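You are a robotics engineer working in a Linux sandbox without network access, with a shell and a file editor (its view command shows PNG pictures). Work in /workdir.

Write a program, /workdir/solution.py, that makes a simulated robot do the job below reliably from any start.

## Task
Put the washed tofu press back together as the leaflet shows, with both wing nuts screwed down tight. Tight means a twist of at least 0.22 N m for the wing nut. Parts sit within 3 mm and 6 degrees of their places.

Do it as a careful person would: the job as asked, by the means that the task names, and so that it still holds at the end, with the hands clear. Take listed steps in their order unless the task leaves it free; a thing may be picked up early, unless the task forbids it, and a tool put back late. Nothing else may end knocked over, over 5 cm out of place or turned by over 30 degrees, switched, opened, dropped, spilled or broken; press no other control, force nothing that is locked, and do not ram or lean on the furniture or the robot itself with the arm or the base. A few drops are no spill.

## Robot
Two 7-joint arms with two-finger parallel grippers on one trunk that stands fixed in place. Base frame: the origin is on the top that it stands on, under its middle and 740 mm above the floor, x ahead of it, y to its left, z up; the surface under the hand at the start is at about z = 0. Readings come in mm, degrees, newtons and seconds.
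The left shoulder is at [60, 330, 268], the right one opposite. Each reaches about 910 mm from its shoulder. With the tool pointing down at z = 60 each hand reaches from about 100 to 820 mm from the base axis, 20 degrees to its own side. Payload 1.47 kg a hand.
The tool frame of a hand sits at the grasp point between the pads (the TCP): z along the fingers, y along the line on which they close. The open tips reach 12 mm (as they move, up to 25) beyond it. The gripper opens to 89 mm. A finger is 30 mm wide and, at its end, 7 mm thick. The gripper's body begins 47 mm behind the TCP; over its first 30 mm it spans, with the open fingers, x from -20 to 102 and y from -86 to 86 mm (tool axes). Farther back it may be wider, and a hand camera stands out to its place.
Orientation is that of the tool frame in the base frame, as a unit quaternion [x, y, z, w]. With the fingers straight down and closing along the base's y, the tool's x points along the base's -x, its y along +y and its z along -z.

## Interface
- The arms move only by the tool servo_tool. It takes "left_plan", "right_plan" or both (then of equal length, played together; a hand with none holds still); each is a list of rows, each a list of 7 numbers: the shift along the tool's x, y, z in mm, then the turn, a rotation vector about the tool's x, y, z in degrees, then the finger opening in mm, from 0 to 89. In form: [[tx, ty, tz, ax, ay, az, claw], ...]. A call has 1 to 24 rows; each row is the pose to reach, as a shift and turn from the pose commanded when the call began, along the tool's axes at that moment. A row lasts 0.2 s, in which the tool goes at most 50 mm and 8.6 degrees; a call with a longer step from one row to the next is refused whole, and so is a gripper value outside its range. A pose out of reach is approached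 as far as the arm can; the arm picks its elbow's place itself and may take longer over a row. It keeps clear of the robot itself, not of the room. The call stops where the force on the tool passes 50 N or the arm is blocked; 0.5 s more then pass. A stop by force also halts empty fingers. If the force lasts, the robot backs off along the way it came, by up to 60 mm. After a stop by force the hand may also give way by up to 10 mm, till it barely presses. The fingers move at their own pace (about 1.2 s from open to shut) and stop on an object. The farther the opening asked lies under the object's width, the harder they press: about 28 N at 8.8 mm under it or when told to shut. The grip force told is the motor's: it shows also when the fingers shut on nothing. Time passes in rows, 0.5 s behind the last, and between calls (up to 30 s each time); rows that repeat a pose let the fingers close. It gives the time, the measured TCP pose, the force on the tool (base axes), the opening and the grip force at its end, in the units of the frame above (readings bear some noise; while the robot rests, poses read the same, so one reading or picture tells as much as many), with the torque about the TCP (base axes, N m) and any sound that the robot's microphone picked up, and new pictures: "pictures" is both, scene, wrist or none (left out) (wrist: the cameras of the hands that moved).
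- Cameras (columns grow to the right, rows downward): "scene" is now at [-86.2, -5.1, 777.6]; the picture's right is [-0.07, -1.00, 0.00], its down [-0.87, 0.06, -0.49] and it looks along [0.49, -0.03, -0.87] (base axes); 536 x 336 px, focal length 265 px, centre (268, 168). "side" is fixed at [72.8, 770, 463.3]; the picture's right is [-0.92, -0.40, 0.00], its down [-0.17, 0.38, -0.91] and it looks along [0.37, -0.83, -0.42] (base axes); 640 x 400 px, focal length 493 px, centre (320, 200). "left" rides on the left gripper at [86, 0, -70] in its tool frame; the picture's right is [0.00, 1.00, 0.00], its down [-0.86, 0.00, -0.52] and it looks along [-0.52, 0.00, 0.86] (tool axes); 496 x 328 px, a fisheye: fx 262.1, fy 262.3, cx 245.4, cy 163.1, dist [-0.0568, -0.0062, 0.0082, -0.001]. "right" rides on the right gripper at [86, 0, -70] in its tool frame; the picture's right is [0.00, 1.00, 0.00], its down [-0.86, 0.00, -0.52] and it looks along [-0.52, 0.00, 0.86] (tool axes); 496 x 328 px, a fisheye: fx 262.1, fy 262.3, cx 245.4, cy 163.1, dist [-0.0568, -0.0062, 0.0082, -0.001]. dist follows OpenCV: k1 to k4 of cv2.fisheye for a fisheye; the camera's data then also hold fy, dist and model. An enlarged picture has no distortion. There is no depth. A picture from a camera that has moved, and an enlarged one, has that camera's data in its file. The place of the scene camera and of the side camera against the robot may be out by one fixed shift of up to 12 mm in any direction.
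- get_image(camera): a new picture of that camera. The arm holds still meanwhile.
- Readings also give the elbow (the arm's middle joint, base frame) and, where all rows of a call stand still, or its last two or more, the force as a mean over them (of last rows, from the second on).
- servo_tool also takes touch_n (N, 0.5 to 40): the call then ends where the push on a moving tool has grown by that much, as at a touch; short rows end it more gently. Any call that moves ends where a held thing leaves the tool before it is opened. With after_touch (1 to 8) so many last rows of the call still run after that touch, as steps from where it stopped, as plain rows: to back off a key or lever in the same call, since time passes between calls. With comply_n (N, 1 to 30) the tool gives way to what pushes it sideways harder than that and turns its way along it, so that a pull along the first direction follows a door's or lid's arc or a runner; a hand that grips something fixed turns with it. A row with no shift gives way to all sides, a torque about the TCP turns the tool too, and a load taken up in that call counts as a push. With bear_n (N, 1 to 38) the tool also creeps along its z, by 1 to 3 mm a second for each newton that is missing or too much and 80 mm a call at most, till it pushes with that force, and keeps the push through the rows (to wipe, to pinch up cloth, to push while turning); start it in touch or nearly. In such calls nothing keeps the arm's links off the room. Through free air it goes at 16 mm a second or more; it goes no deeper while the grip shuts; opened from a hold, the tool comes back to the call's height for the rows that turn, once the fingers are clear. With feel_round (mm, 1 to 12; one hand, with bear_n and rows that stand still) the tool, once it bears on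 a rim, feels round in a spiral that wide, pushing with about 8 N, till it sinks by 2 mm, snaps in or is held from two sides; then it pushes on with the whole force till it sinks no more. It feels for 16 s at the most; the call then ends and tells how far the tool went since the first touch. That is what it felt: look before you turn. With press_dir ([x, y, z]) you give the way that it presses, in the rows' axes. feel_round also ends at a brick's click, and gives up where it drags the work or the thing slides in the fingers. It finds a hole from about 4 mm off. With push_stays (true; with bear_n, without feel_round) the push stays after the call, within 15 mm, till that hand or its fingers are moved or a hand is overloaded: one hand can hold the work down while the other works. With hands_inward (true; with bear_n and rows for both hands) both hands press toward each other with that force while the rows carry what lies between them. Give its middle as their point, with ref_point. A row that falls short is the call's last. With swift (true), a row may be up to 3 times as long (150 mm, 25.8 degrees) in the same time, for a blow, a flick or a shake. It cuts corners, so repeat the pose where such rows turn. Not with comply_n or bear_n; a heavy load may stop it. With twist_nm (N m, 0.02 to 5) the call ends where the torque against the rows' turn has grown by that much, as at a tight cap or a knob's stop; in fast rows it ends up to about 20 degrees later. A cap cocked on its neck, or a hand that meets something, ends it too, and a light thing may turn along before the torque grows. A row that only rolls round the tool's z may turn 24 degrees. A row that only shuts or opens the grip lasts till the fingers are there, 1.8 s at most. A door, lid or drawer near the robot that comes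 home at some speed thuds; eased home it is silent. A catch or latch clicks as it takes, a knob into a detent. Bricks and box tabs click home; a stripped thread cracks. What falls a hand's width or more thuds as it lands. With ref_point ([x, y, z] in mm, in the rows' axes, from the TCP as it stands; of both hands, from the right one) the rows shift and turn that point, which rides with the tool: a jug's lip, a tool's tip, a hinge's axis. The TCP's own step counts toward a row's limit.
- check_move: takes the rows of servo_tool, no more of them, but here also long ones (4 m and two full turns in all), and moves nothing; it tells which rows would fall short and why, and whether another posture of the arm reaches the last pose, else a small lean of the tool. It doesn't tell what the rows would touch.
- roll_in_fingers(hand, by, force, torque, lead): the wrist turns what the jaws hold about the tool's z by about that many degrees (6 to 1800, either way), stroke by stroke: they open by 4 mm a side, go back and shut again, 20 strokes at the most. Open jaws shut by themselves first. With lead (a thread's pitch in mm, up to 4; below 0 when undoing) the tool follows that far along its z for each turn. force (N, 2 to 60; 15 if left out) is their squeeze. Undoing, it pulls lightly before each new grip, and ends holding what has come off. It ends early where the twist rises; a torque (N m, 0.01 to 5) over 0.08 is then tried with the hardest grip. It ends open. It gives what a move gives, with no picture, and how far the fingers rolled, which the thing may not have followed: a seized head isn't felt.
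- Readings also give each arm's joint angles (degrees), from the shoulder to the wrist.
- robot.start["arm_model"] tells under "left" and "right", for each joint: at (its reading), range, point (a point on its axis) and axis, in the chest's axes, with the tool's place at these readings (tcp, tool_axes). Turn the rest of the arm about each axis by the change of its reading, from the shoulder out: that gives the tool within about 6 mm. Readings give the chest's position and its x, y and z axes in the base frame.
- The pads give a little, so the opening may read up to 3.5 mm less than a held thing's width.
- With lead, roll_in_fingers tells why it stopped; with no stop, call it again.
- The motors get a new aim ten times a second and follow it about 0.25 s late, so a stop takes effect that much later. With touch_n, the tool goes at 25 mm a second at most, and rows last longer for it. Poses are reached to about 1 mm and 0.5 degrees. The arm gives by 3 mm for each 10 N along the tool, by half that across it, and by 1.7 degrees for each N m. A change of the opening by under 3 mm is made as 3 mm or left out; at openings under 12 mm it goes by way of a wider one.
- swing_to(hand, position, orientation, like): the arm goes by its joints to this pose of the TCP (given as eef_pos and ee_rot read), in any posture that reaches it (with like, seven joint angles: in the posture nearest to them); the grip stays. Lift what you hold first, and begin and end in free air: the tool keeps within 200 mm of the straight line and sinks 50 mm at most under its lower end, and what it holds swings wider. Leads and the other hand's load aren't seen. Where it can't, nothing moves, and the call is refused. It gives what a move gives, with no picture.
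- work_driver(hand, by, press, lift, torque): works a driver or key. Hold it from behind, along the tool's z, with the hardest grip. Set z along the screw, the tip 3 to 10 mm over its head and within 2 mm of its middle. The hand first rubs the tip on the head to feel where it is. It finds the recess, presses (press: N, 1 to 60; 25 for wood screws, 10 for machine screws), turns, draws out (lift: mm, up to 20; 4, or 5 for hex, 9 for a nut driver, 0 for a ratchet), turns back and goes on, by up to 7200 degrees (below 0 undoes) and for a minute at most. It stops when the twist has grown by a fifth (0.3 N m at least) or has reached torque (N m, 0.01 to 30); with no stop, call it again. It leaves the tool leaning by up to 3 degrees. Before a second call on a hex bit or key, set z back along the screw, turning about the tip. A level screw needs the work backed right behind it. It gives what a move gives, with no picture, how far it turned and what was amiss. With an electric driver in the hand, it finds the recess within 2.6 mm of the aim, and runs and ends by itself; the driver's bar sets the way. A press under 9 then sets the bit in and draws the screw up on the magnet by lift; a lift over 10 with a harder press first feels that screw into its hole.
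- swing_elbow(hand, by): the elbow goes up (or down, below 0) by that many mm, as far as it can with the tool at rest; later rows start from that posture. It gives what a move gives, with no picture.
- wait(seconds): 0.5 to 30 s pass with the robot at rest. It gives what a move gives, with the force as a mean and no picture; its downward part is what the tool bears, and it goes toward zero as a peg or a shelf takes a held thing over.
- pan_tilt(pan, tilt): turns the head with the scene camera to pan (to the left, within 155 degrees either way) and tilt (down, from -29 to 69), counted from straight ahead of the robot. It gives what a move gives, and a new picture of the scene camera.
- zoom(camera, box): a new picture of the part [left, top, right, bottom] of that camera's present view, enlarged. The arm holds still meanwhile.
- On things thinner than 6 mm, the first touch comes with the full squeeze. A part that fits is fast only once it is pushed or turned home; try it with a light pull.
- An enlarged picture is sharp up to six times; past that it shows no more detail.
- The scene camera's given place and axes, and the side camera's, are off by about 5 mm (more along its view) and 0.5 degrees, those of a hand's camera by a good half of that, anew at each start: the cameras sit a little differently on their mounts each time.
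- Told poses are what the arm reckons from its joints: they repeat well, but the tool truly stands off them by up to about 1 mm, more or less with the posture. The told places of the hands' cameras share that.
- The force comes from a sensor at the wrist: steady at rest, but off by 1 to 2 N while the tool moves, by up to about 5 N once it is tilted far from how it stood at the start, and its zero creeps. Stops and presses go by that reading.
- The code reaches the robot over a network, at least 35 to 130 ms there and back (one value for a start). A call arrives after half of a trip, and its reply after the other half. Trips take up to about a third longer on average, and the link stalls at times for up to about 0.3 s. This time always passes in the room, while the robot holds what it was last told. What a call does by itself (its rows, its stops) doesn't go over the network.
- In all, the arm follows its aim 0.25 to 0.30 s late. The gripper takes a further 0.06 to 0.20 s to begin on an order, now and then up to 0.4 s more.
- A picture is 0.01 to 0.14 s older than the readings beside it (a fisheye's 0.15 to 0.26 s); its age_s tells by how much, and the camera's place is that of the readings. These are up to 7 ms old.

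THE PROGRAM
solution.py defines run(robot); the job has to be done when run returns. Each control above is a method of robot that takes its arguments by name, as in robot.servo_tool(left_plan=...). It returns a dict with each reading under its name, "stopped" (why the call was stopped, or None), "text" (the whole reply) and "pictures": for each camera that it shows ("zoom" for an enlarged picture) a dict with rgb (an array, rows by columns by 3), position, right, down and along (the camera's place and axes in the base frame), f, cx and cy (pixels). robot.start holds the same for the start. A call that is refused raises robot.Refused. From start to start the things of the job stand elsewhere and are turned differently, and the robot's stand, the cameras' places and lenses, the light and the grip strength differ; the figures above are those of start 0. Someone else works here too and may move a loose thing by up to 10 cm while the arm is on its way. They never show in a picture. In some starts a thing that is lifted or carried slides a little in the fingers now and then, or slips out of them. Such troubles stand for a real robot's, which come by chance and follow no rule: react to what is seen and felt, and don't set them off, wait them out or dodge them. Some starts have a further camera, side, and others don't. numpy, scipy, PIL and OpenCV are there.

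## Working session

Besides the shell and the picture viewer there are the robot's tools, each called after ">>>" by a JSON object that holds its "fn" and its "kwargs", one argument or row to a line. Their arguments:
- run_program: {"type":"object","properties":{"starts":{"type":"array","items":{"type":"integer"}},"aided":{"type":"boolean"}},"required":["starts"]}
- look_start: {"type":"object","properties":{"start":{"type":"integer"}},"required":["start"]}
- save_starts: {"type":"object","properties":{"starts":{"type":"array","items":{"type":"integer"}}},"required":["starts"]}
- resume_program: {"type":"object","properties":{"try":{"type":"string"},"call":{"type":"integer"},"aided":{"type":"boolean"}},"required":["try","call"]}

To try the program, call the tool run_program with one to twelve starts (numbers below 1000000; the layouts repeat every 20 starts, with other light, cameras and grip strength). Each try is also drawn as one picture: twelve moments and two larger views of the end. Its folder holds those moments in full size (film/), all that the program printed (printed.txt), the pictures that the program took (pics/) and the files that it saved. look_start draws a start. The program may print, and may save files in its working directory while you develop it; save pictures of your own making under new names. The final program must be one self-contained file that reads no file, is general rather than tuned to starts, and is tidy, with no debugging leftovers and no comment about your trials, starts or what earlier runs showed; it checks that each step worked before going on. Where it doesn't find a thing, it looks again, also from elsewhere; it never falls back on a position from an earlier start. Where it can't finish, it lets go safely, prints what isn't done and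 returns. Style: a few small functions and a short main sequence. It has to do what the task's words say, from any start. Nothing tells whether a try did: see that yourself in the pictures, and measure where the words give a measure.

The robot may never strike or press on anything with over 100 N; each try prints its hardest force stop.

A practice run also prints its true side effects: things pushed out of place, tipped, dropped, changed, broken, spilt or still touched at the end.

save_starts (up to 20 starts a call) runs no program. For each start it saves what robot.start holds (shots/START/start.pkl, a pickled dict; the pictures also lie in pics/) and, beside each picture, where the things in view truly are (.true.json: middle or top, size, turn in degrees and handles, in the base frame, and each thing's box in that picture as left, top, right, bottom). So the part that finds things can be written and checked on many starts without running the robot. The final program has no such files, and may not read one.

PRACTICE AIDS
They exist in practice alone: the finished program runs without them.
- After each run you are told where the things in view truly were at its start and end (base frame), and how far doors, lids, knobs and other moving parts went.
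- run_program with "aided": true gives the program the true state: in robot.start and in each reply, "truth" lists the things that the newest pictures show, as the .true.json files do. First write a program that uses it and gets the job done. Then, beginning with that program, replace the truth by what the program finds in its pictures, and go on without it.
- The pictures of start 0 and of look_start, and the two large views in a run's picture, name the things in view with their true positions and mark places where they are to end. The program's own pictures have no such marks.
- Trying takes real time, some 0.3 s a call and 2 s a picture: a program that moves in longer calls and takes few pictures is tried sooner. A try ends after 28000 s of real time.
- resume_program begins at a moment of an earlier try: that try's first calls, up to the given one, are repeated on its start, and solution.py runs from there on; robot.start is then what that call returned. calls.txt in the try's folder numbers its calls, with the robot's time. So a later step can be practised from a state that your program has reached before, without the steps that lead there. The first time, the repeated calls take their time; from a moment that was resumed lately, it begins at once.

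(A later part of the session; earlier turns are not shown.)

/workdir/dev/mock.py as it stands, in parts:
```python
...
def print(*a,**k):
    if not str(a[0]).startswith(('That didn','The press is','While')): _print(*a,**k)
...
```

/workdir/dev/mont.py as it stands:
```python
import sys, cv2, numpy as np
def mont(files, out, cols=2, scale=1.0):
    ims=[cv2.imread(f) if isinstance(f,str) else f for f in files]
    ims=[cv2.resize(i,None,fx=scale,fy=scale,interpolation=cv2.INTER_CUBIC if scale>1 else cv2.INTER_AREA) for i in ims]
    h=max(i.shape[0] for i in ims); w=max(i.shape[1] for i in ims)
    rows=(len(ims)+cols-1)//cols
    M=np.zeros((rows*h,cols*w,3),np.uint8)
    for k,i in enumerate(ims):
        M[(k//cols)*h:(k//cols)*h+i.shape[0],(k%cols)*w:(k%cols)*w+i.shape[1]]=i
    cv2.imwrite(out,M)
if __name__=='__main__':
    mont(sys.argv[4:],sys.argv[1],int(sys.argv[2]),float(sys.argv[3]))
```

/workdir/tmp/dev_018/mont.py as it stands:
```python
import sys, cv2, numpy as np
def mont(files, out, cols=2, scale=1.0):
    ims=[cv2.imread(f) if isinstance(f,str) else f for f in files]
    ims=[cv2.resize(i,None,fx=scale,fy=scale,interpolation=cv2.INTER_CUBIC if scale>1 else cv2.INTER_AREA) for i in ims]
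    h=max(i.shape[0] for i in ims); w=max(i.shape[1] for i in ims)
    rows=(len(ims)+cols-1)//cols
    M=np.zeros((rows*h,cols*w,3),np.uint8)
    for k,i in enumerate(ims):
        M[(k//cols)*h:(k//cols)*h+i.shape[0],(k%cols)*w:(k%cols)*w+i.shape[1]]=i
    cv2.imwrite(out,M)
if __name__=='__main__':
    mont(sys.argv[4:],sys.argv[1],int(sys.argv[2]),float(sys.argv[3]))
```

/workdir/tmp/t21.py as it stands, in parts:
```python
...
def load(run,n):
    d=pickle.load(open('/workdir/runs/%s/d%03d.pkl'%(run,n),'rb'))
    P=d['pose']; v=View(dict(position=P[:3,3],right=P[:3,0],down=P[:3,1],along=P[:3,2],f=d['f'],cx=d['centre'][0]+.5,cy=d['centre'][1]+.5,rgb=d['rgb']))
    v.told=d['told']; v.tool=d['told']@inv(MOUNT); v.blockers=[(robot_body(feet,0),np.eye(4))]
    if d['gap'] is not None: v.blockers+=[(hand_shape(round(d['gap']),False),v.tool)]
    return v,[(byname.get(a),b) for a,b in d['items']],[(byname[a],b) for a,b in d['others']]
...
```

>>> {"fn": "run_program", "kwargs": {
  "starts": [80,81,82,83,84,85,86,87,88,89,90,91],
  "aided": false
}}

```text
start 80: the program ran to its end; ended at 1394 s after 1070 calls; force stops 0; side effects: none; picture: runs/034_start80/film.png
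truly, at the start (base frame, mm): tofu press base middle [351.0, -34.0, 68.0], turned 34.0 degrees; slotted floor middle [187.0, 252.0, 11.0], turned 85.0 degrees; long side wall middle [363.0, 275.0, 38.0], turned -92.0 degrees; short end wall middle [292.0, -261.0, 36.0], turned 0.0 degrees; long side wall middle [443.0, 272.0, 38.0], turned -92.0 degrees; short end wall middle [292.0, -326.0, 36.0], turned 0.0 degrees; pressing lid middle [382.0, -452.0, 41.0], turned -103.0 degrees; cross bar middle [484.0, -462.0, 20.0], turned 77.0 degrees; wing nut middle [172.0, 116.0, 9.0], turned 171.0 degrees; wing nut middle [246.0, -458.0, 17.0], turned 178.0 degrees; first tofu press board middle [348.0, 276.0, 9.0], turned -92.0 degrees; tofu press leaflet middle [622.0, -40.0, 133.0], turned -90.0 degrees; second tofu press board middle [357.0, -357.0, 9.0], turned -90.0 degrees
truly, at the end (base frame, mm): tofu press base middle [352.0, -34.0, 68.0], turned 34.0 degrees; slotted floor middle [352.0, -34.0, 30.0], turned -147.0 degrees; long side wall middle [372.0, -64.0, 49.0], turned -147.0 degrees; short end wall middle [288.0, -76.0, 52.0], turned -56.0 degrees; long side wall middle [331.0, -3.0, 49.0], turned -146.0 degrees; short end wall middle [415.0, 8.0, 52.0], turned 124.0 degrees; pressing lid middle [353.0, -34.0, 69.0], turned -146.0 degrees; cross bar middle [352.0, -34.0, 110.0], turned 33.0 degrees; wing nut middle [265.0, -91.0, 129.0], turned 74.0 degrees; wing nut middle [438.0, 24.0, 129.0], turned 43.0 degrees
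The press is together and both wing nuts are tight.

start 81: the program ran to its end; ended at 1476 s after 1066 calls; force stops 0; side effects: none; picture: runs/034_start81/film.png
truly, at the start (base frame, mm): tofu press base middle [289.0, 123.0, 68.0], turned -8.0 degrees; slotted floor middle [197.0, 496.0, 14.0], turned 169.0 degrees; long side wall middle [371.0, 396.0, 38.0], turned -96.0 degrees; short end wall middle [256.0, -146.0, 36.0], turned 10.0 degrees; long side wall middle [451.0, 388.0, 38.0], turned -96.0 degrees; short end wall middle [267.0, -210.0, 36.0], turned 10.0 degrees; pressing lid middle [353.0, -338.0, 41.0], turned -68.0 degrees; cross bar middle [407.0, -102.0, 20.0], turned 130.0 degrees; wing nut middle [200.0, 403.0, 9.0], turned -27.0 degrees; wing nut middle [264.0, -361.0, 17.0], turned 5.0 degrees; tofu press leaflet middle [630.0, 45.0, 133.0], turned -90.0 degrees; first tofu press board middle [357.0, 398.0, 9.0], turned -96.0 degrees; second tofu press board middle [336.0, -228.0, 9.0], turned -80.0 degrees
truly, at the end (base frame, mm): tofu press base middle [287.0, 125.0, 68.0], turned -8.0 degrees; slotted floor middle [287.0, 124.0, 30.0], turned 172.0 degrees; long side wall middle [293.0, 161.0, 49.0], turned 172.0 degrees; short end wall middle [363.0, 114.0, 52.0], turned 82.0 degrees; long side wall middle [282.0, 88.0, 49.0], turned 172.0 degrees; short end wall middle [212.0, 136.0, 52.0], turned -98.0 degrees; pressing lid middle [287.0, 125.0, 69.0], turned -8.0 degrees; cross bar middle [287.0, 126.0, 110.0], turned 172.0 degrees; wing nut middle [390.0, 110.0, 129.0], turned -123.0 degrees; wing nut middle [184.0, 140.0, 129.0], turned -10.0 degrees
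The press is together and both wing nuts are tight.

start 82: the program ran to its end; ended at 1579 s after 1190 calls; force stops 0; side effects: none; picture: runs/034_start82/film.png
truly, at the start (base frame, mm): tofu press base middle [297.0, -13.0, 68.0], turned 158.0 degrees; slotted floor middle [246.0, 369.0, 19.0], turned -98.0 degrees; long side wall middle [338.0, 267.0, 38.0], turned -87.0 degrees; short end wall middle [220.0, -220.0, 36.0], turned 13.0 degrees; long side wall middle [418.0, 271.0, 38.0], turned -87.0 degrees; short end wall middle [234.0, -284.0, 36.0], turned 13.0 degrees; pressing lid middle [342.0, -368.0, 41.0], turned 113.0 degrees; cross bar middle [413.0, -274.0, 24.0], turned -77.0 degrees; wing nut middle [57.0, 227.0, 9.0], turned -156.0 degrees; wing nut middle [226.0, -350.0, 17.0], turned -30.0 degrees; tofu press leaflet middle [585.0, 10.0, 133.0], turned -90.0 degrees; first tofu press board middle [323.0, 266.0, 9.0], turned -87.0 degrees; second tofu press board middle [304.0, -298.0, 9.0], turned -77.0 degrees
truly, at the end (base frame, mm): tofu press base middle [295.0, -18.0, 68.0], turned 157.0 degrees; slotted floor middle [295.0, -18.0, 30.0], turned 157.0 degrees; long side wall middle [309.0, 17.0, 49.0], turned -23.0 degrees; short end wall middle [365.0, -47.0, 52.0], turned 67.0 degrees; long side wall middle [281.0, -51.0, 49.0], turned -23.0 degrees; short end wall middle [225.0, 12.0, 52.0], turned 67.0 degrees; pressing lid middle [296.0, -18.0, 69.0], turned 157.0 degrees; cross bar middle [295.0, -17.0, 110.0], turned -23.0 degrees; wing nut middle [391.0, -58.0, 129.0], turned 112.0 degrees; wing nut middle [199.0, 22.0, 129.0], turned -12.0 degrees
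That didn't work: the wing nut slipped out.
The press is together and both wing nuts are tight.

start 83: the program ran to its end; ended at 1353 s after 1036 calls; force stops 0; side effects: none; picture: runs/034_start83/film.png
truly, at the start (base frame, mm): tofu press base middle [300.0, 59.0, 68.0], turned -79.0 degrees; slotted floor middle [263.0, 462.0, 22.0], turned -112.0 degrees; long side wall middle [378.0, 391.0, 38.0], turned -90.0 degrees; short end wall middle [239.0, -184.0, 36.0], turned 10.0 degrees; long side wall middle [458.0, 392.0, 38.0], turned -90.0 degrees; short end wall middle [251.0, -248.0, 36.0], turned 10.0 degrees; pressing lid middle [370.0, -313.0, 41.0], turned -80.0 degrees; cross bar middle [430.0, -246.0, 24.0], turned -80.0 degrees; wing nut middle [254.0, 324.0, 17.0], turned -38.0 degrees; wing nut middle [262.0, -322.0, 17.0], turned 121.0 degrees; tofu press leaflet middle [631.0, 51.0, 133.0], turned -90.0 degrees; first tofu press board middle [363.0, 391.0, 9.0], turned -90.0 degrees; second tofu press board middle [320.0, -266.0, 9.0], turned -80.0 degrees
truly, at the end (base frame, mm): tofu press base middle [298.0, 60.0, 68.0], turned -78.0 degrees; slotted floor middle [298.0, 60.0, 30.0], turned -78.0 degrees; long side wall middle [334.0, 68.0, 49.0], turned -78.0 degrees; short end wall middle [314.0, -14.0, 52.0], turned 12.0 degrees; long side wall middle [262.0, 53.0, 49.0], turned -78.0 degrees; short end wall middle [282.0, 135.0, 52.0], turned 12.0 degrees; pressing lid middle [298.0, 60.0, 69.0], turned -78.0 degrees; cross bar middle [298.0, 61.0, 110.0], turned -79.0 degrees; wing nut middle [319.0, -42.0, 129.0], turned 42.0 degrees; wing nut middle [276.0, 162.0, 129.0], turned -127.0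 degrees
The press is together and both wing nuts are tight.

start 84: the program ran to its end; ended at 1276 s after 994 calls; force stops 0; side effects: none; picture: runs/034_start84/film.png
truly, at the start (base frame, mm): tofu press base middle [246.0, 120.0, 68.0], turned -3.0 degrees; slotted floor middle [172.0, 516.0, 17.0], turned -175.0 degrees; long side wall middle [326.0, 417.0, 38.0], turned -89.0 degrees; short end wall middle [213.0, -127.0, 36.0], turned 12.0 degrees; long side wall middle [406.0, 418.0, 38.0], turned -89.0 degrees; short end wall middle [226.0, -191.0, 36.0], turned 12.0 degrees; pressing lid middle [302.0, -236.0, 41.0], turned 20.0 degrees; cross bar middle [405.0, -185.0, 24.0], turned -78.0 degrees; wing nut middle [192.0, 292.0, 17.0], turned 78.0 degrees; wing nut middle [238.0, -325.0, 17.0], turned 58.0 degrees; tofu press leaflet middle [582.0, 116.0, 133.0], turned -92.0 degrees; first tofu press board middle [311.0, 416.0, 9.0], turned -89.0 degrees; second tofu press board middle [296.0, -207.0, 9.0], turned -78.0 degrees
truly, at the end (base frame, mm): tofu press base middle [243.0, 121.0, 68.0], turned -3.0 degrees; slotted floor middle [244.0, 122.0, 30.0], turned 177.0 degrees; long side wall middle [245.0, 158.0, 49.0], turned 177.0 degrees; short end wall middle [320.0, 117.0, 52.0], turned -93.0 degrees; long side wall middle [241.0, 84.0, 49.0], turned 177.0 degrees; short end wall middle [167.0, 125.0, 52.0], turned -93.0 degrees; pressing lid middle [245.0, 122.0, 69.0], turned -3.0 degrees; cross bar middle [243.0, 122.0, 110.0], turned -3.0 degrees; wing nut middle [347.0, 116.0, 129.0], turned 150.0 degrees; wing nut middle [140.0, 127.0, 129.0], turned 173.0 degrees
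That didn't work: the wing nut slipped out.
That didn't work: the wing nut slipped out.
The press is together and both wing nuts are tight.

start 85: the program ran to its end; ended at 1839 s after 1420 calls; force stops 1, the hardest at 50 N; side effects: none; picture: runs/034_start85/film.png
truly, at the start (base frame, mm): tofu press base middle [269.0, 76.0, 68.0], turned 173.0 degrees; slotted floor middle [269.0, 491.0, 16.0], turned -91.0 degrees; long side wall middle [385.0, 360.0, 38.0], turned -87.0 degrees; short end wall middle [240.0, -192.0, 36.0], turned 13.0 degrees; long side wall middle [465.0, 365.0, 38.0], turned -87.0 degrees; short end wall middle [254.0, -256.0, 36.0], turned 13.0 degrees; pressing lid middle [378.0, -352.0, 41.0], turned 90.0 degrees; cross bar middle [434.0, -245.0, 24.0], turned -77.0 degrees; wing nut middle [79.0, 231.0, 9.0], turned -3.0 degrees; wing nut middle [248.0, -336.0, 17.0], turned -172.0 degrees; tofu press leaflet middle [634.0, 30.0, 133.0], turned -90.0 degrees; first tofu press board middle [370.0, 359.0, 9.0], turned -87.0 degrees; second tofu press board middle [325.0, -270.0, 9.0], turned -77.0 degrees
truly, at the end (base frame, mm): tofu press base middle [269.0, 78.0, 68.0], turned 173.0 degrees; slotted floor middle [270.0, 78.0, 30.0], turned 173.0 degrees; long side wall middle [274.0, 114.0, 49.0], turned -8.0 degrees; short end wall middle [344.0, 67.0, 52.0], turned -98.0 degrees; long side wall middle [264.0, 41.0, 49.0], turned 172.0 degrees; short end wall middle [194.0, 88.0, 52.0], turned -98.0 degrees; pressing lid middle [269.0, 78.0, 69.0], turned 172.0 degrees; cross bar middle [270.0, 78.0, 110.0], turned -8.0 degrees; wing nut middle [166.0, 91.0, 130.0], turned 12.0 degrees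; wing nut middle [372.0, 64.0, 129.0], turned 99.0 degrees
That didn't work: the short wall doesn't sit in its place.
That didn't work: the short wall doesn't sit in its place.
That didn't work: the right arm was held up: stopped (right hand): the force on the tool passed its limit at 50 N (the readings are from after the stop); the commanded pose is now the measured one.
The press is together and both wing nuts are tight.

start 86: the program ran to its end; ended at 1628 s after 1173 calls; force stops 0; side effects: none; picture: runs/034_start86/film.png
truly, at the start (base frame, mm): tofu press base middle [277.0, 52.0, 68.0], turned 156.0 degrees; slotted floor middle [223.0, 389.0, 17.0], turned 43.0 degrees; long side wall middle [368.0, 348.0, 38.0], turned -93.0 degrees; short end wall middle [281.0, -126.0, 36.0], turned -3.0 degrees; long side wall middle [448.0, 343.0, 38.0], turned -93.0 degrees; short end wall middle [277.0, -191.0, 36.0], turned -3.0 degrees; pressing lid middle [353.0, -346.0, 41.0], turned -101.0 degrees; cross bar middle [452.0, -232.0, 24.0], turned -93.0 degrees; wing nut middle [174.0, 276.0, 9.0], turned -161.0 degrees; wing nut middle [241.0, -335.0, 17.0], turned -145.0 degrees; tofu press leaflet middle [623.0, 61.0, 133.0], turned -90.0 degrees; first tofu press board middle [353.0, 349.0, 9.0], turned -93.0 degrees; second tofu press board middle [340.0, -225.0, 9.0], turned -93.0 degrees
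truly, at the end (base frame, mm): tofu press base middle [277.0, 52.0, 68.0], turned 156.0 degrees; slotted floor middle [278.0, 52.0, 30.0], turned -24.0 degrees; long side wall middle [293.0, 87.0, 49.0], turned -24.0 degrees; short end wall middle [347.0, 21.0, 52.0], turned 66.0 degrees; long side wall middle [262.0, 19.0, 49.0], turned 156.0 degrees; short end wall middle [208.0, 84.0, 52.0], turned -114.0 degrees; pressing lid middle [278.0, 53.0, 69.0], turned -25.0 degrees; cross bar middle [277.0, 54.0, 110.0], turned -24.0 degrees; wing nut middle [372.0, 10.0, 129.0], turned -148.0 degrees; wing nut middle [183.0, 95.0, 129.0], turned 174.0 degrees
That didn't work: the wing nut slipped out.
The press is together and both wing nuts are tight.

start 87: the program ran to its end; ended at 1613 s after 1219 calls; force stops 0; side effects: none; picture: runs/034_start87/film.png
truly, at the start (base frame, mm): tofu press base middle [359.0, -56.0, 68.0], turned -1.0 degrees; slotted floor middle [271.0, 262.0, 21.0], turned -93.0 degrees; long side wall middle [339.0, 220.0, 38.0], turned -99.0 degrees; short end wall middle [275.0, -239.0, 36.0], turned 4.0 degrees; long side wall middle [418.0, 208.0, 38.0], turned -99.0 degrees; short end wall middle [279.0, -303.0, 36.0], turned 4.0 degrees; pressing lid middle [390.0, -381.0, 41.0], turned -86.0 degrees; cross bar middle [458.0, -321.0, 24.0], turned -86.0 degrees; wing nut middle [91.0, 145.0, 9.0], turned 155.0 degrees; wing nut middle [255.0, -431.0, 17.0], turned -91.0 degrees; tofu press leaflet middle [620.0, -40.0, 133.0], turned -90.0 degrees; first tofu press board middle [324.0, 223.0, 9.0], turned -99.0 degrees; second tofu press board middle [346.0, -329.0, 9.0], turned -86.0 degrees
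truly, at the end (base frame, mm): tofu press base middle [361.0, -56.0, 68.0], turned -2.0 degrees; slotted floor middle [361.0, -57.0, 30.0], turned -2.0 degrees; long side wall middle [363.0, -19.0, 49.0], turned 178.0 degrees; short end wall middle [286.0, -54.0, 52.0], turned 88.0 degrees; long side wall middle [360.0, -93.0, 49.0], turned 178.0 degrees; short end wall middle [437.0, -58.0, 52.0], turned 88.0 degrees; pressing lid middle [361.0, -56.0, 69.0], turned -2.0 degrees; cross bar middle [362.0, -57.0, 110.0], turned 178.0 degrees; wing nut middle [257.0, -53.0, 129.0], turned -12.0 degrees; wing nut middle [465.0, -59.0, 129.0], turned -37.0 degrees
That didn't work: the long wall slipped out.
That didn't work: the short wall slipped out.
That didn't work: the short wall slipped out.
The press is together and both wing nuts are tight.

start 88: the program ran to its end; ended at 1684 s after 1217 calls; force stops 0; side effects: none; picture: runs/034_start88/film.png
truly, at the start (base frame, mm): tofu press base middle [270.0, 38.0, 68.0], turned 165.0 degrees; slotted floor middle [285.0, 273.0, 23.0], turned -116.0 degrees; long side wall middle [371.0, 326.0, 38.0], turned -85.0 degrees; short end wall middle [289.0, -154.0, 36.0], turned 2.0 degrees; long side wall middle [451.0, 332.0, 38.0], turned -85.0 degrees; short end wall middle [292.0, -219.0, 36.0], turned 2.0 degrees; pressing lid middle [406.0, -230.0, 41.0], turned 93.0 degrees; cross bar middle [477.0, -234.0, 24.0], turned 91.0 degrees; wing nut middle [209.0, 431.0, 17.0], turned -86.0 degrees; wing nut middle [302.0, -265.0, 17.0], turned -33.0 degrees; tofu press leaflet middle [626.0, 60.0, 133.0], turned -90.0 degrees; first tofu press board middle [356.0, 324.0, 9.0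], turned -85.0 degrees; second tofu press board middle [358.0, -246.0, 9.0], turned -88.0 degrees
truly, at the end (base frame, mm): tofu press base middle [269.0, 38.0, 68.0], turned 163.0 degrees; slotted floor middle [269.0, 39.0, 30.0], turned 163.0 degrees; long side wall middle [280.0, 74.0, 49.0], turned -17.0 degrees; short end wall middle [342.0, 16.0, 52.0], turned -107.0 degrees; long side wall middle [258.0, 3.0, 49.0], turned 163.0 degrees; short end wall middle [197.0, 60.0, 52.0], turned -107.0 degrees; pressing lid middle [270.0, 39.0, 69.0], turned 163.0 degrees; cross bar middle [269.0, 39.0, 110.0], turned 163.0 degrees; wing nut middle [170.0, 68.0, 129.0], turned -114.0 degrees; wing nut middle [369.0, 8.0, 129.0], turned -44.0 degrees
That didn't work: the short wall slipped out.
The press is together and both wing nuts are tight.

start 89: the program ran to its end; ended at 1354 s after 1078 calls; force stops 0; side effects: none; picture: runs/034_start89/film.png
truly, at the start (base frame, mm): tofu press base middle [256.0, 57.0, 68.0], turned 104.0 degrees; slotted floor middle [254.0, 307.0, 21.0], turned 61.0 degrees; long side wall middle [367.0, 382.0, 38.0], turned -85.0 degrees; short end wall middle [284.0, -157.0, 36.0], turned 3.0 degrees; long side wall middle [447.0, 389.0, 38.0], turned -85.0 degrees; short end wall middle [287.0, -222.0, 36.0], turned 3.0 degrees; pressing lid middle [363.0, -374.0, 41.0], turned -70.0 degrees; cross bar middle [466.0, -242.0, 24.0], turned -87.0 degrees; wing nut middle [213.0, 402.0, 17.0], turned 100.0 degrees; wing nut middle [150.0, -141.0, 9.0], turned -81.0 degrees; tofu press leaflet middle [619.0, 89.0, 133.0], turned -90.0 degrees; first tofu press board middle [352.0, 381.0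, 9.0], turned -85.0 degrees; second tofu press board middle [354.0, -248.0, 9.0], turned -87.0 degrees
truly, at the end (base frame, mm): tofu press base middle [254.0, 58.0, 68.0], turned 104.0 degrees; slotted floor middle [255.0, 58.0, 30.0], turned -76.0 degrees; long side wall middle [290.0, 67.0, 49.0], turned 104.0 degrees; short end wall middle [273.0, -15.0, 52.0], turned 14.0 degrees; long side wall middle [218.0, 50.0, 49.0], turned 104.0 degrees; short end wall middle [235.0, 132.0, 52.0], turned 14.0 degrees; pressing lid middle [255.0, 59.0, 69.0], turned -76.0 degrees; cross bar middle [255.0, 59.0, 110.0], turned -76.0 degrees; wing nut middle [228.0, 159.0, 129.0], turned -126.0 degrees; wing nut middle [280.0, -42.0, 129.0], turned 25.0 degrees
That didn't work: the long wall slipped out.
That didn't work: the lid slipped out.
That didn't work: the wing nut slipped out.
The press is together and both wing nuts are tight.

start 90: the program ran to its end; ended at 2205 s after 1604 calls; force stops 0; side effects: none; picture: runs/034_start90/film.png
truly, at the start (base frame, mm): tofu press base middle [308.0, 66.0, 68.0], turned -119.0 degrees; slotted floor middle [207.0, 443.0, 22.0], turned 27.0 degrees; long side wall middle [324.0, 364.0, 38.0], turned -88.0 degrees; short end wall middle [244.0, -167.0, 36.0], turned -12.0 degrees; long side wall middle [404.0, 367.0, 38.0], turned -88.0 degrees; short end wall middle [230.0, -230.0, 36.0], turned -12.0 degrees; pressing lid middle [314.0, -336.0, 41.0], turned -102.0 degrees; cross bar middle [397.0, -297.0, 24.0], turned -102.0 degrees; wing nut middle [254.0, 290.0, 17.0], turned -45.0 degrees; wing nut middle [199.0, -274.0, 17.0], turned -159.0 degrees; tofu press leaflet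 middle [576.0, 80.0, 133.0], turned -92.0 degrees; first tofu press board middle [309.0, 364.0, 9.0], turned -88.0 degrees; second tofu press board middle [287.0, -273.0, 9.0], turned -102.0 degrees
truly, at the end (base frame, mm): tofu press base middle [309.0, 67.0, 68.0], turned -119.0 degrees; slotted floor middle [309.0, 67.0, 30.0], turned -119.0 degrees; long side wall middle [341.0, 49.0, 49.0], turned 61.0 degrees; short end wall middle [345.0, 134.0, 52.0], turned -29.0 degrees; long side wall middle [276.0, 85.0, 49.0], turned -119.0 degrees; short end wall middle [272.0, 0.0, 52.0], turned -29.0 degrees; pressing lid middle [309.0, 66.0, 69.0], turned 61.0 degrees; cross bar middle [310.0, 68.0, 110.0], turned -119.0 degrees; wing nut middle [359.0, 158.0, 129.0], turned 65.0 degrees; wing nut middle [258.0, -24.0, 129.0], turned -164.0 degrees
That didn't work: the long wall slipped out.
That didn't work: the short wall slipped out.
That didn't work: the wing nut slipped out.
That didn't work: the wing nut slipped out.
That didn't work: the wing nut slipped out.
That didn't work: the wing nut can't be made out in the hand.
The press is together and both wing nuts are tight.

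start 91: the program ran to its end; ended at 1310 s after 1019 calls; force stops 0; side effects: none; picture: runs/034_start91/film.png
truly, at the start (base frame, mm): tofu press base middle [345.0, 61.0, 68.0], turned -98.0 degrees; slotted floor middle [219.0, 465.0, 17.0], turned -163.0 degrees; long side wall middle [371.0, 395.0, 38.0], turned -89.0 degrees; short end wall middle [295.0, -140.0, 36.0], turned 0.0 degrees; long side wall middle [451.0, 397.0, 38.0], turned -89.0 degrees; short end wall middle [295.0, -205.0, 36.0], turned 0.0 degrees; pressing lid middle [416.0, -338.0, 41.0], turned -38.0 degrees; cross bar middle [474.0, -137.0, 21.0], turned 99.0 degrees; wing nut middle [201.0, 331.0, 8.0], turned -120.0 degrees; wing nut middle [283.0, -359.0, 17.0], turned 124.0 degrees; first tofu press board middle [356.0, 395.0, 9.0], turned -89.0 degrees; tofu press leaflet middle [635.0, 60.0, 133.0], turned -90.0 degrees; second tofu press board middle [360.0, -235.0, 9.0], turned -90.0 degrees
truly, at the end (base frame, mm): tofu press base middle [339.0, 62.0, 68.0], turned -99.0 degrees; slotted floor middle [339.0, 62.0, 30.0], turned 81.0 degrees; long side wall middle [376.0, 56.0, 49.0], turned -99.0 degrees; short end wall middle [328.0, -13.0, 52.0], turned -9.0 degrees; long side wall middle [303.0, 67.0, 49.0], turned -99.0 degrees; short end wall middle [351.0, 137.0, 52.0], turned -8.0 degrees; pressing lid middle [339.0, 62.0, 69.0], turned 81.0 degrees; cross bar middle [338.0, 62.0, 110.0], turned 81.0 degrees; wing nut middle [355.0, 164.0, 129.0], turned -110.0 degrees; wing nut middle [323.0, -41.0, 129.0], turned -44.0 degrees
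The press is together and both wing nuts are tight.
```

View /workdir/runs/034_start85/film.png

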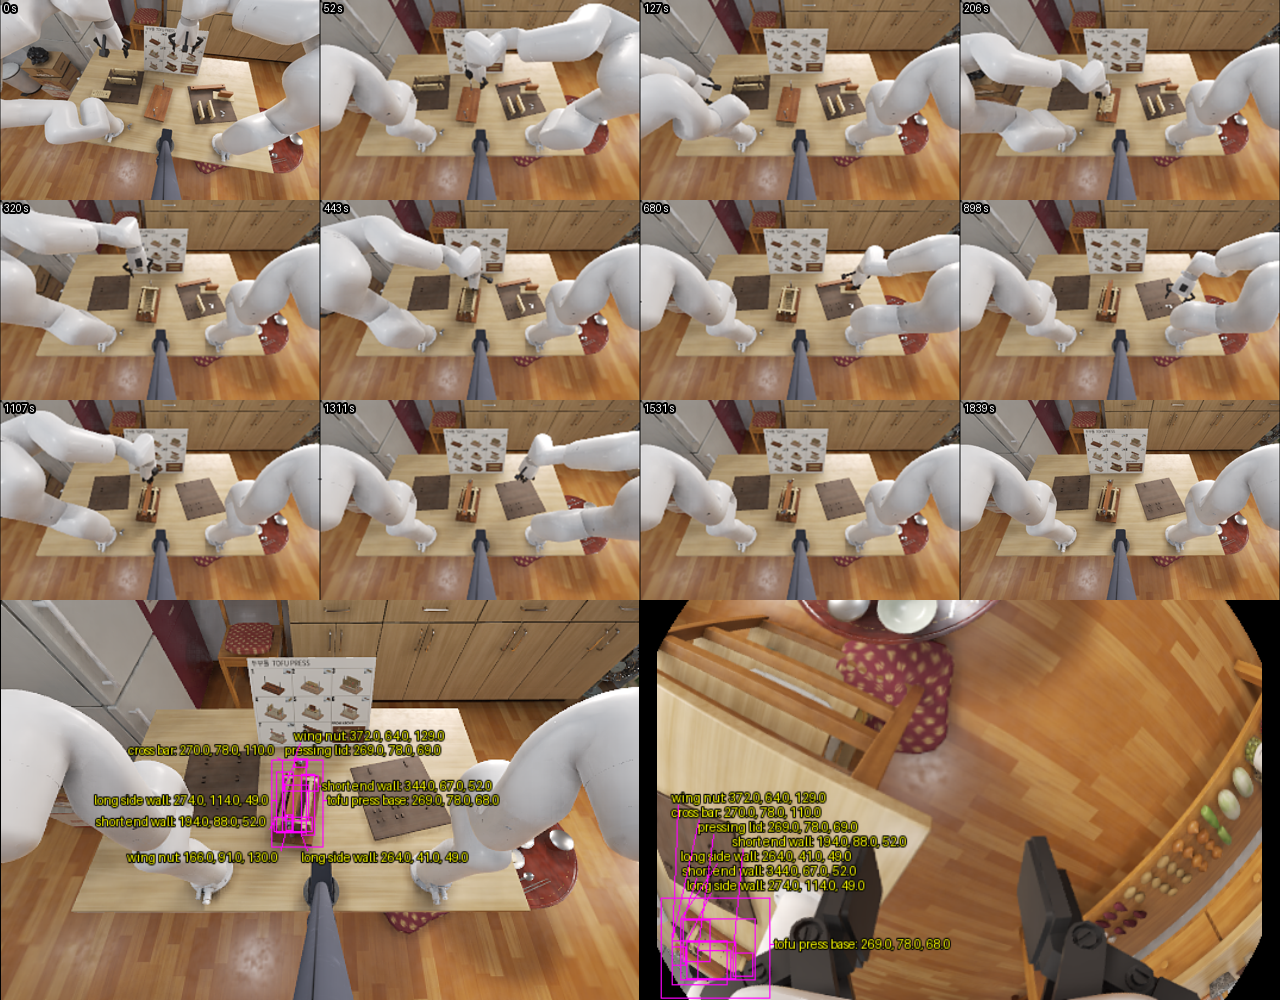

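```bash
cd /workdir; cp solution.py tmp/final_034.py; mkdir -p tmp/dev_034; cp dev/p[0-9]_*.py tmp/dev_034/; ls runs/034_start85 | head; ls runs/034_start85/pics | wc -l; head -5 runs/034_start85/calls.txt; grep -n -i "50 N\|limit" runs/034_start85/calls.txt | head
```

```text
calls.txt
film
film.png
pics
printed.txt
solution.py
422
1 3.9 s swing_to
2 7.9 s swing_to
3 9.1 s pan_tilt
4 9.2 s zoom
5 9.3 s zoom
```

```bash
cd /workdir/runs/034_start85; cat printed.txt | head; awk '$4=="swing_to"||$4=="pan_tilt"{printf "%s:%s:%s ", $1,$2,$4}' calls.txt; echo; ls pics | head -20; ls film; cat pics/$(ls pics | grep json | sed -n 100p)
```

```text
That didn't work: the short wall doesn't sit in its place.
That didn't work: the short wall doesn't sit in its place.
That didn't work: the right arm was held up: stopped (right hand): the force on the tool passed its limit at 50 N (the readings are from after the stop); the commanded pose is now the measured one.
The press is together and both wing nuts are tight.
1:3.9:swing_to 2:7.9:swing_to 3:9.1:pan_tilt 16:23.4:swing_to 23:29.4:swing_to 28:34.4:swing_to 33:39.5:swing_to 38:45.7:swing_to 39:50.3:swing_to 44:56.2:swing_to 49:61.4:swing_to 56:67.5:swing_to 61:102.5:swing_to 69:113.8:swing_to 70:116.5:swing_to 78:127.4:swing_to 95:145.1:swing_to 113:168.3:swing_to 130:187.4:swing_to 160:218.7:swing_to 165:224.7:swing_to 182:242.8:swing_to 202:267.3:swing_to 207:272.9:swing_to 224:292.5:swing_to 244:317.8:swing_to 249:323.2:swing_to 257:331.8:swing_to 266:343.7:swing_to 271:349.2:swing_to 279:358.0:swing_to 281:363.3:swing_to 290:370.8:swing_to 295:376.3:swing_to 303:384.7:swing_to 312:397.2:swing_to 317:403.4:swing_to 324:411.4:swing_to 341:429.8:swing_to 357:452.3:swing_to 362:457.8:swing_to 370:466.5:swing_to 379:478.2:swing_to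 384:483.7:swing_to 392:492.6:swing_to 394:497.2:swing_to 403:504.9:swing_to 408:510.4:swing_to 416:518.8:swing_to 425:530.7:swing_to 430:536.1:swing_to 437:543.1:swing_to 454:561.0:swing_to 478:589.9:swing_to 483:595.3:swing_to 491:603.7:swing_to 500:619.6:swing_to 517:639.9:swing_to 539:668.6:swing_to 540:671.4:swing_to 557:689.0:swing_to 587:722.3:swing_to 592:728.6:swing_to 609:746.2:swing_to 639:783.5:swing_to 675:852.2:swing_to 692:874.9:swing_to 700:888.5:swing_to 718:915.9:swing_to 727:930.0:swing_to 736:941.1:swing_to 737:945.1:swing_to 750:963.7:swing_to 855:1120.5:swing_to 856:1121.6:pan_tilt 869:1130.8:swing_to 877:1137.9:swing_to 878:1141.3:swing_to 886:1149.0:swing_to 894:1156.4:swing_to 904:1167.1:swing_to 905:1169.2:swing_to 923:1194.4:swing_to 928:1202.8:swing_to 937:1214.6:swing_to 938:1218.4:swing_to 944:1224.7:swing_to 959:1244.9:swing_to 960:1247.8:swing_to 979:1273.1:swing_to 988:1286.0:swing_to 997:1295.4:swing_to 1010:1312.9:swing_to 1117:1463.2:swing_to 1118:1466.8:swing_to 1172:1530.6:swing_to 1173:1534.7:swing_to 1263:1644.0:swing_to 1264:1647.7:swing_to 1293:1680.9:swing_to 1294:1685.2:swing_to 1360:1764.0:swing_to 1361:1767.5:swing_to 1390:1800.4:swing_to 1391:1804.7:swing_to 1420:1838.9:swing_to 
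000_left.json
000_left.png
000_right.json
000_right.png
000_scene.json
000_scene.png
000_side.json
000_side.png
004_scene.json
004_scene.png
005_zoom.json
005_zoom.png
006_zoom.json
006_zoom.png
007_zoom.json
007_zoom.png
008_zoom.json
008_zoom.png
009_zoom.json
009_zoom.png
00_0s.png
01_52s.png
02_127s.png
03_206s.png
04_320s.png
05_443s.png
06_680s.png
07_898s.png
08_1107s.png
09_1311s.png
10_1531s.png
11_1839s.png
{"position": [377.9, -53.4, 327.1], "right": [-0.7692, -0.639, -0.0009], "down": [-0.5474, 0.6582, 0.5169], "along": [-0.3297, 0.3981, -0.8561], "f": 504.9, "cx": 261.5, "cy": 266.1, "age_s": 0.175}
```

```bash
cd /workdir/runs/034_start85; sed -n 850,1012p calls.txt | awk '{printf "%s:%s:%s ", $1,$2,$4}'; echo; python3 - <<'EOF'
import glob,json,os
for f in sorted(glob.glob('pics/*.json'),key=lambda f:int(os.path.basename(f).split('_')[0])):
    n=int(os.path.basename(f).split('_')[0])
    d=json.load(open(f))
    if 255<n<345: print(os.path.basename(f),d['position'],d['along'],d['f'])
EOF
```

```text
850:1113.7:servo_tool 851:1114.8:wait 852:1114.9:zoom 853:1115.4:check_move 854:1116.4:servo_tool 855:1120.5:swing_to 856:1121.6:pan_tilt 857:1121.7:zoom 858:1121.8:zoom 859:1121.9:zoom 860:1122.0:zoom 861:1122.1:zoom 862:1122.2:zoom 863:1122.3:zoom 864:1122.4:zoom 865:1122.5:zoom 866:1122.6:zoom 867:1122.8:zoom 868:1122.9:zoom 869:1130.8:swing_to 870:1130.9:check_move 871:1131.8:servo_tool 872:1132.8:wait 873:1133.0:zoom 874:1133.1:zoom 875:1133.2:zoom 876:1133.3:zoom 877:1137.9:swing_to 878:1141.3:swing_to 879:1141.4:check_move 880:1143.0:servo_tool 881:1144.1:wait 882:1144.2:zoom 883:1144.3:zoom 884:1144.4:zoom 885:1144.5:zoom 886:1149.0:swing_to 887:1149.1:check_move 888:1150.7:servo_tool 889:1151.8:wait 890:1151.9:zoom 891:1152.0:zoom 892:1152.1:zoom 893:1152.3:zoom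 894:1156.4:swing_to 895:1156.5:check_move 896:1157.3:servo_tool 897:1158.4:wait 898:1158.5:zoom 899:1158.6:zoom 900:1158.7:zoom 901:1158.8:zoom 902:1164.8:check_move 903:1165.6:servo_tool 904:1167.1:swing_to 905:1169.2:swing_to 906:1169.3:check_move 907:1170.1:servo_tool 908:1170.2:check_move 909:1171.3:wait 910:1171.4:zoom 911:1175.6:check_move 912:1176.4:servo_tool 913:1176.5:check_move 914:1178.0:servo_tool 915:1181.4:servo_tool 916:1184.7:servo_tool 917:1185.5:servo_tool 918:1186.9:servo_tool 919:1188.3:servo_tool 920:1189.5:servo_tool 921:1189.8:check_move 922:1191.8:servo_tool 923:1194.4:swing_to 924:1196.0:servo_tool 925:1197.2:servo_tool 926:1199.0:check_move 927:1199.8:servo_tool 928:1202.8:swing_to 929:1202.9:check_move 930:1203.9:servo_tool 931:1205.5:servo_tool 932:1207.2:servo_tool 933:1208.4:servo_tool 934:1209.8:servo_tool 935:1210.0:check_move 936:1211.0:servo_tool 937:1214.6:swing_to 938:1218.4:swing_to 939:1218.5:check_move 940:1219.4:servo_tool 941:1220.5:wait 942:1220.6:zoom 943:1221.6:servo_tool 944:1224.7:swing_to 945:1224.8:check_move 946:1225.7:servo_tool 947:1226.8:wait 948:1226.9:zoom 949:1227.3:check_move 950:1228.2:servo_tool 951:1230.4:servo_tool 952:1231.8:servo_tool 953:1236.0:servo_tool 954:1237.4:servo_tool 955:1238.5:wait 956:1238.6:zoom 957:1240.5:check_move 958:1241.5:servo_tool 959:1244.9:swing_to 960:1247.8:swing_to 961:1247.9:check_move 962:1249.5:servo_tool 963:1249.6:check_move 964:1251.0:servo_tool 965:1252.1:wait 966:1252.2:zoom 967:1254.2:check_move 968:1255.0:servo_tool 969:1255.1:check_move 970:1256.5:servo_tool 971:1259.5:servo_tool 972:1263.1:servo_tool 973:1263.9:servo_tool 974:1265.3:servo_tool 975:1266.5:servo_tool 976:1267.5:servo_tool 977:1267.8:check_move 978:1268.8:servo_tool 979:1273.1:swing_to 980:1273.2:check_move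 981:1275.0:servo_tool 982:1276.8:servo_tool 983:1278.8:servo_tool 984:1280.0:servo_tool 985:1281.5:servo_tool 986:1282.2:check_move 987:1283.2:servo_tool 988:1286.0:swing_to 989:1286.1:check_move 990:1287.5:servo_tool 991:1287.6:check_move 992:1289.0:servo_tool 993:1290.2:wait 994:1290.2:zoom 995:1292.3:check_move 996:1293.2:servo_tool 997:1295.4:swing_to 998:1295.5:check_move 999:1296.3:servo_tool 1000:1296.6:check_move 1001:1298.3:servo_tool 1002:1301.3:servo_tool 1003:1304.8:servo_tool 1004:1305.6:servo_tool 1005:1307.0:servo_tool 1006:1308.2:servo_tool 1007:1309.3:servo_tool 1008:1309.6:check_move 1009:1310.8:servo_tool 1010:1312.9:swing_to 1011:1313.0:check_move 1012:1314.0:servo_tool 
259_zoom.json [330.0, -43.2, 223.2] [0.0656, 0.4978, -0.8649] 412.2
263_zoom.json [330.7, -43.0, 222.2] [0.0611, 0.4982, -0.8649] 412.4
271_zoom.json [330.0, -43.4, 258.3] [0.0617, 0.4976, -0.8652] 420.9
277_zoom.json [473.2, 149.9, 249.4] [-0.6208, -0.2177, -0.7532] 443.4
282_zoom.json [160.4, -109.9, 248.5] [0.3325, 0.5699, -0.7515] 457.6
295_zoom.json [427.9, 58.4, 266.9] [-0.5099, 0.0597, -0.8582] 409.7
300_zoom.json [473.7, 149.3, 249.7] [-0.6174, -0.218, -0.7558] 443.8
305_zoom.json [161.0, -109.4, 249.2] [0.3323, 0.5663, -0.7543] 458.1
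316_zoom.json [378.5, -53.8, 282.7] [-0.3296, 0.3982, -0.856] 446.6
320_zoom.json [377.9, -53.4, 327.1] [-0.3297, 0.3981, -0.8561] 504.9
325_zoom.json [473.9, 149.8, 249.6] [-0.6182, -0.2221, -0.754] 443.8
331_zoom.json [161.6, -109.4, 249.8] [0.3257, 0.5699, -0.7544] 457.4
343_zoom.json [429.0, 58.3, 266.5] [-0.511, 0.062, -0.8574] 410.8
```

```bash
cd /workdir; cat > solution.py <<'EOF'
import numpy as np
def run(robot):
    s=robot.start
    for k,v in s.items():
        if k not in('pictures','arm_model','truth'): print(k,str(v)[:700])
    robot.pan_tilt(pan=35,tilt=69)
    robot.zoom(camera='scene',box=[130,90,400,300])
    robot.get_image(camera='right')
    try: robot.get_image(camera='side')
    except Exception as e: print(e)
EOF
```

```text
(no output)
```

>>> {"fn": "resume_program", "kwargs": {
  "try": "034_start85",
  "call": 923
}}

```text
start 85: the program ran to its end; ended at 1196 s after 4 calls; force stops 1, the hardest at 50 N; side effects: tp nut0 is still touched; picture: runs/035_start85/film.png
truly, at the start (base frame, mm): tofu press base middle [269.0, 76.0, 68.0], turned 173.0 degrees; slotted floor middle [269.0, 491.0, 16.0], turned -91.0 degrees; long side wall middle [385.0, 360.0, 38.0], turned -87.0 degrees; short end wall middle [240.0, -192.0, 36.0], turned 13.0 degrees; long side wall middle [465.0, 365.0, 38.0], turned -87.0 degrees; short end wall middle [254.0, -256.0, 36.0], turned 13.0 degrees; pressing lid middle [378.0, -352.0, 41.0], turned 90.0 degrees; cross bar middle [434.0, -245.0, 24.0], turned -77.0 degrees; wing nut middle [79.0, 231.0, 9.0], turned -3.0 degrees; wing nut middle [248.0, -336.0, 17.0], turned -172.0 degrees; tofu press leaflet middle [634.0, 30.0, 133.0], turned -90.0 degrees; first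 tofu press board middle [370.0, 359.0, 9.0], turned -87.0 degrees; second tofu press board middle [325.0, -270.0, 9.0], turned -77.0 degrees
truly, at the end (base frame, mm): tofu press base middle [270.0, 77.0, 68.0], turned 173.0 degrees; slotted floor middle [270.0, 78.0, 30.0], turned 173.0 degrees; long side wall middle [275.0, 114.0, 49.0], turned -7.0 degrees; short end wall middle [345.0, 67.0, 52.0], turned -98.0 degrees; long side wall middle [265.0, 41.0, 49.0], turned 172.0 degrees; short end wall middle [194.0, 88.0, 52.0], turned -98.0 degrees; pressing lid middle [270.0, 78.0, 69.0], turned 172.0 degrees; cross bar middle [270.0, 78.0, 110.0], turned -7.0 degrees; wing nut middle [348.0, 84.0, 132.0], turned -77.0 degrees; wing nut middle [373.0, 64.0, 129.0], turned -107.0 degrees; tofu press leaflet middle [634.0, 30.0, 133.0], turned -90.0 degrees; first tofu press board middle [370.0, 359.0, 9.0], turned -87.0 degrees; second tofu press board middle [325.0, -270.0, 9.0], turned -77.0 degrees
stopped stopped (right hand): the force on the tool passed its limit at 50 N (the readings are from after the stop); the commanded pose is now the measured one
text t: 1194.4
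left_eef_pos: [0.9, 730.4, 239.9]
left_ee_rot: [0.865, 0.502, -0.001, 0.001]
left_force: [-0.7, 0.2, 0.0]
left_wrist_torque: [-0.02, -0.11, 0.0]
left_finger_gap: 55.6
left_finger_force: 0.2
left_joint angles: [-95.3, -12.7, -2.8, 128.4, -0.8, 64.4, -37.5]
left_elbow: [59.1, 316.0, 564.7]
right_eef_pos: [345.3, 82.1, 153.6]
right_ee_rot: [-0.107, 0.965, 0.033, 0.238]
right_force: [-0.2, 0.5, -0.1]
right_wrist_torque: [-0.07, -0.03, -0.04]
right_finger_gap: 42.8
right_finger_force: 27.8
right_joint angles: [-3.2, 5.4, 63.7, 133.1, -48.2, 33.4, -94.6]
right_elbow: [113.1, -285.9, 558.0]
chest position: [0.1, 0.0, 267.9]
chest axes: [[1.0, 0.0, 0.0], [0.0, 1.0, 0.0], [0.0, 0.0, 1.0]]
h
t 1194.4
left_eef_pos [0.9, 730.4, 239.9]
left_ee_rot [0.865, 0.502, -0.001, 0.001]
left_force [-0.7, 0.2, 0.0]
left_wrist_torque [-0.02, -0.11, 0.0]
left_finger_gap 55.6
left_finger_force 0.2
left_joint angles [-95.3, -12.7, -2.8, 128.4, -0.8, 64.4, -37.5]
left_elbow [59.1, 316.0, 564.7]
right_eef_pos [345.3, 82.1, 153.6]
right_ee_rot [-0.107, 0.965, 0.033, 0.238]
right_force [-0.2, 0.5, -0.1]
right_wrist_torque [-0.07, -0.03, -0.04]
right_finger_gap 42.8
right_finger_force 27.8
right_joint angles [-3.2, 5.4, 63.7, 133.1, -48.2, 33.4, -94.6]
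right_elbow [113.1, -285.9, 558.0]
chest position [0.1, 0.0, 267.9]
chest axes [[1.0, 0.0, 0.0], [0.0, 1.0, 0.0], [0.0, 0.0, 1.0]]
head pan, tilt [0.0, 62.1]
stops so far 1, the hardest at 50 N
stopped (right hand) the force on the tool passed its limit at 50 N (the readings are from after the stop); the commanded pose is now the measured one
```

```bash
cd /workdir; cp tmp/final_034.py solution.py; ls runs/035_start85/pics; python3 dev/mont.py tmp/m1.png 2 1.2 $(ls runs/035_start85/pics/*.png | tail -4); cd runs/034_start85; python3 - <<'EOF'
import glob,json,os
for f in sorted(glob.glob('pics/*.json'),key=lambda f:int(os.path.basename(f).split('_')[0])):
    n=int(os.path.basename(f).split('_')[0])
    d=json.load(open(f))
    if 895<n<1000: print(os.path.basename(f),d['position'],d['along'],d['f'])
EOF
```

```text
978_scene.json
978_scene.png
979_zoom.json
979_zoom.png
980_right.json
980_right.png
981_side.json
981_side.png
896_zoom.json [295.3, 29.2, 217.4] [0.471, 0.2229, -0.8536] 675.5
904_zoom.json [314.6, 3.4, 216.5] [0.3545, 0.3822, -0.8534] 671.7
908_scene.json [-88.5, -0.1, 775.4] [0.4682, -0.0001, -0.8836] 209.8
909_zoom.json [-88.5, -0.1, 775.4] [0.4682, -0.0001, -0.8836] 1096.2
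910_zoom.json [-88.5, -0.1, 775.4] [0.4682, -0.0001, -0.8836] 1096.2
911_zoom.json [-88.5, -0.1, 775.4] [0.4682, -0.0001, -0.8836] 1096.2
912_zoom.json [-88.5, -0.1, 775.4] [0.4682, -0.0001, -0.8836] 1095.2
913_zoom.json [-88.5, -0.1, 775.4] [0.4682, -0.0001, -0.8836] 1095.2
914_zoom.json [-88.5, -0.1, 775.4] [0.4682, -0.0001, -0.8836] 1095.2
915_zoom.json [-88.5, -0.1, 775.4] [0.4682, -0.0001, -0.8836] 1096.2
916_zoom.json [-88.5, -0.1, 775.4] [0.4682, -0.0001, -0.8836] 1096.2
917_zoom.json [-88.5, -0.1, 775.4] [0.4682, -0.0001, -0.8836] 1096.2
918_zoom.json [-88.5, -0.1, 775.4] [0.4682, -0.0001, -0.8836] 1095.2
919_zoom.json [-88.5, -0.1, 775.4] [0.4682, -0.0001, -0.8836] 1095.2
920_zoom.json [-88.5, -0.1, 775.4] [0.4682, -0.0001, -0.8836] 1095.2
925_zoom.json [492.6, 412.4, 376.9] [-0.5029, -0.0949, -0.8592] 589.1
926_zoom.json [492.6, 412.4, 376.9] [-0.5029, -0.0949, -0.8592] 589.4
927_zoom.json [492.6, 412.4, 376.9] [-0.5029, -0.0949, -0.8591] 589.1
928_zoom.json [492.6, 412.4, 376.9] [-0.5029, -0.0949, -0.8591] 589.1
934_zoom.json [534.5, -387.7, 377.1] [-0.5065, 0.0614, -0.86] 586.5
935_zoom.json [534.5, -387.7, 377.1] [-0.5065, 0.0614, -0.86] 587.2
936_zoom.json [534.5, -387.7, 377.1] [-0.5065, 0.0613, -0.86] 586.1
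937_zoom.json [534.5, -387.7, 377.1] [-0.5065, 0.0613, -0.86] 586.5
942_zoom.json [472.4, 177.2, 377.1] [-0.3241, -0.3988, -0.8578] 586.9
943_zoom.json [472.4, 177.2, 377.1] [-0.3242, -0.3988, -0.8578] 587.2
944_zoom.json [472.4, 177.2, 377.0] [-0.3242, -0.3988, -0.8578] 586.1
945_zoom.json [472.4, 177.2, 377.0] [-0.3242, -0.3988, -0.8578] 587.2
950_zoom.json [149.3, 147.8, 439.5] [-0.0455, 0.0496, -0.9977] 586.5
951_zoom.json [149.3, 147.8, 439.5] [-0.0455, 0.0496, -0.9977] 586.9
952_zoom.json [149.3, 147.8, 439.5] [-0.0455, 0.0496, -0.9977] 586.1
953_zoom.json [149.3, 147.8, 439.6] [-0.0455, 0.0497, -0.9977] 586.9
962_zoom.json [68.6, 86.9, 115.8] [0.0533, 0.8578, -0.5112] 1056.7
995_zoom.json [379.4, -52.4, 283.8] [-0.3368, 0.3947, -0.8548] 446.8
```

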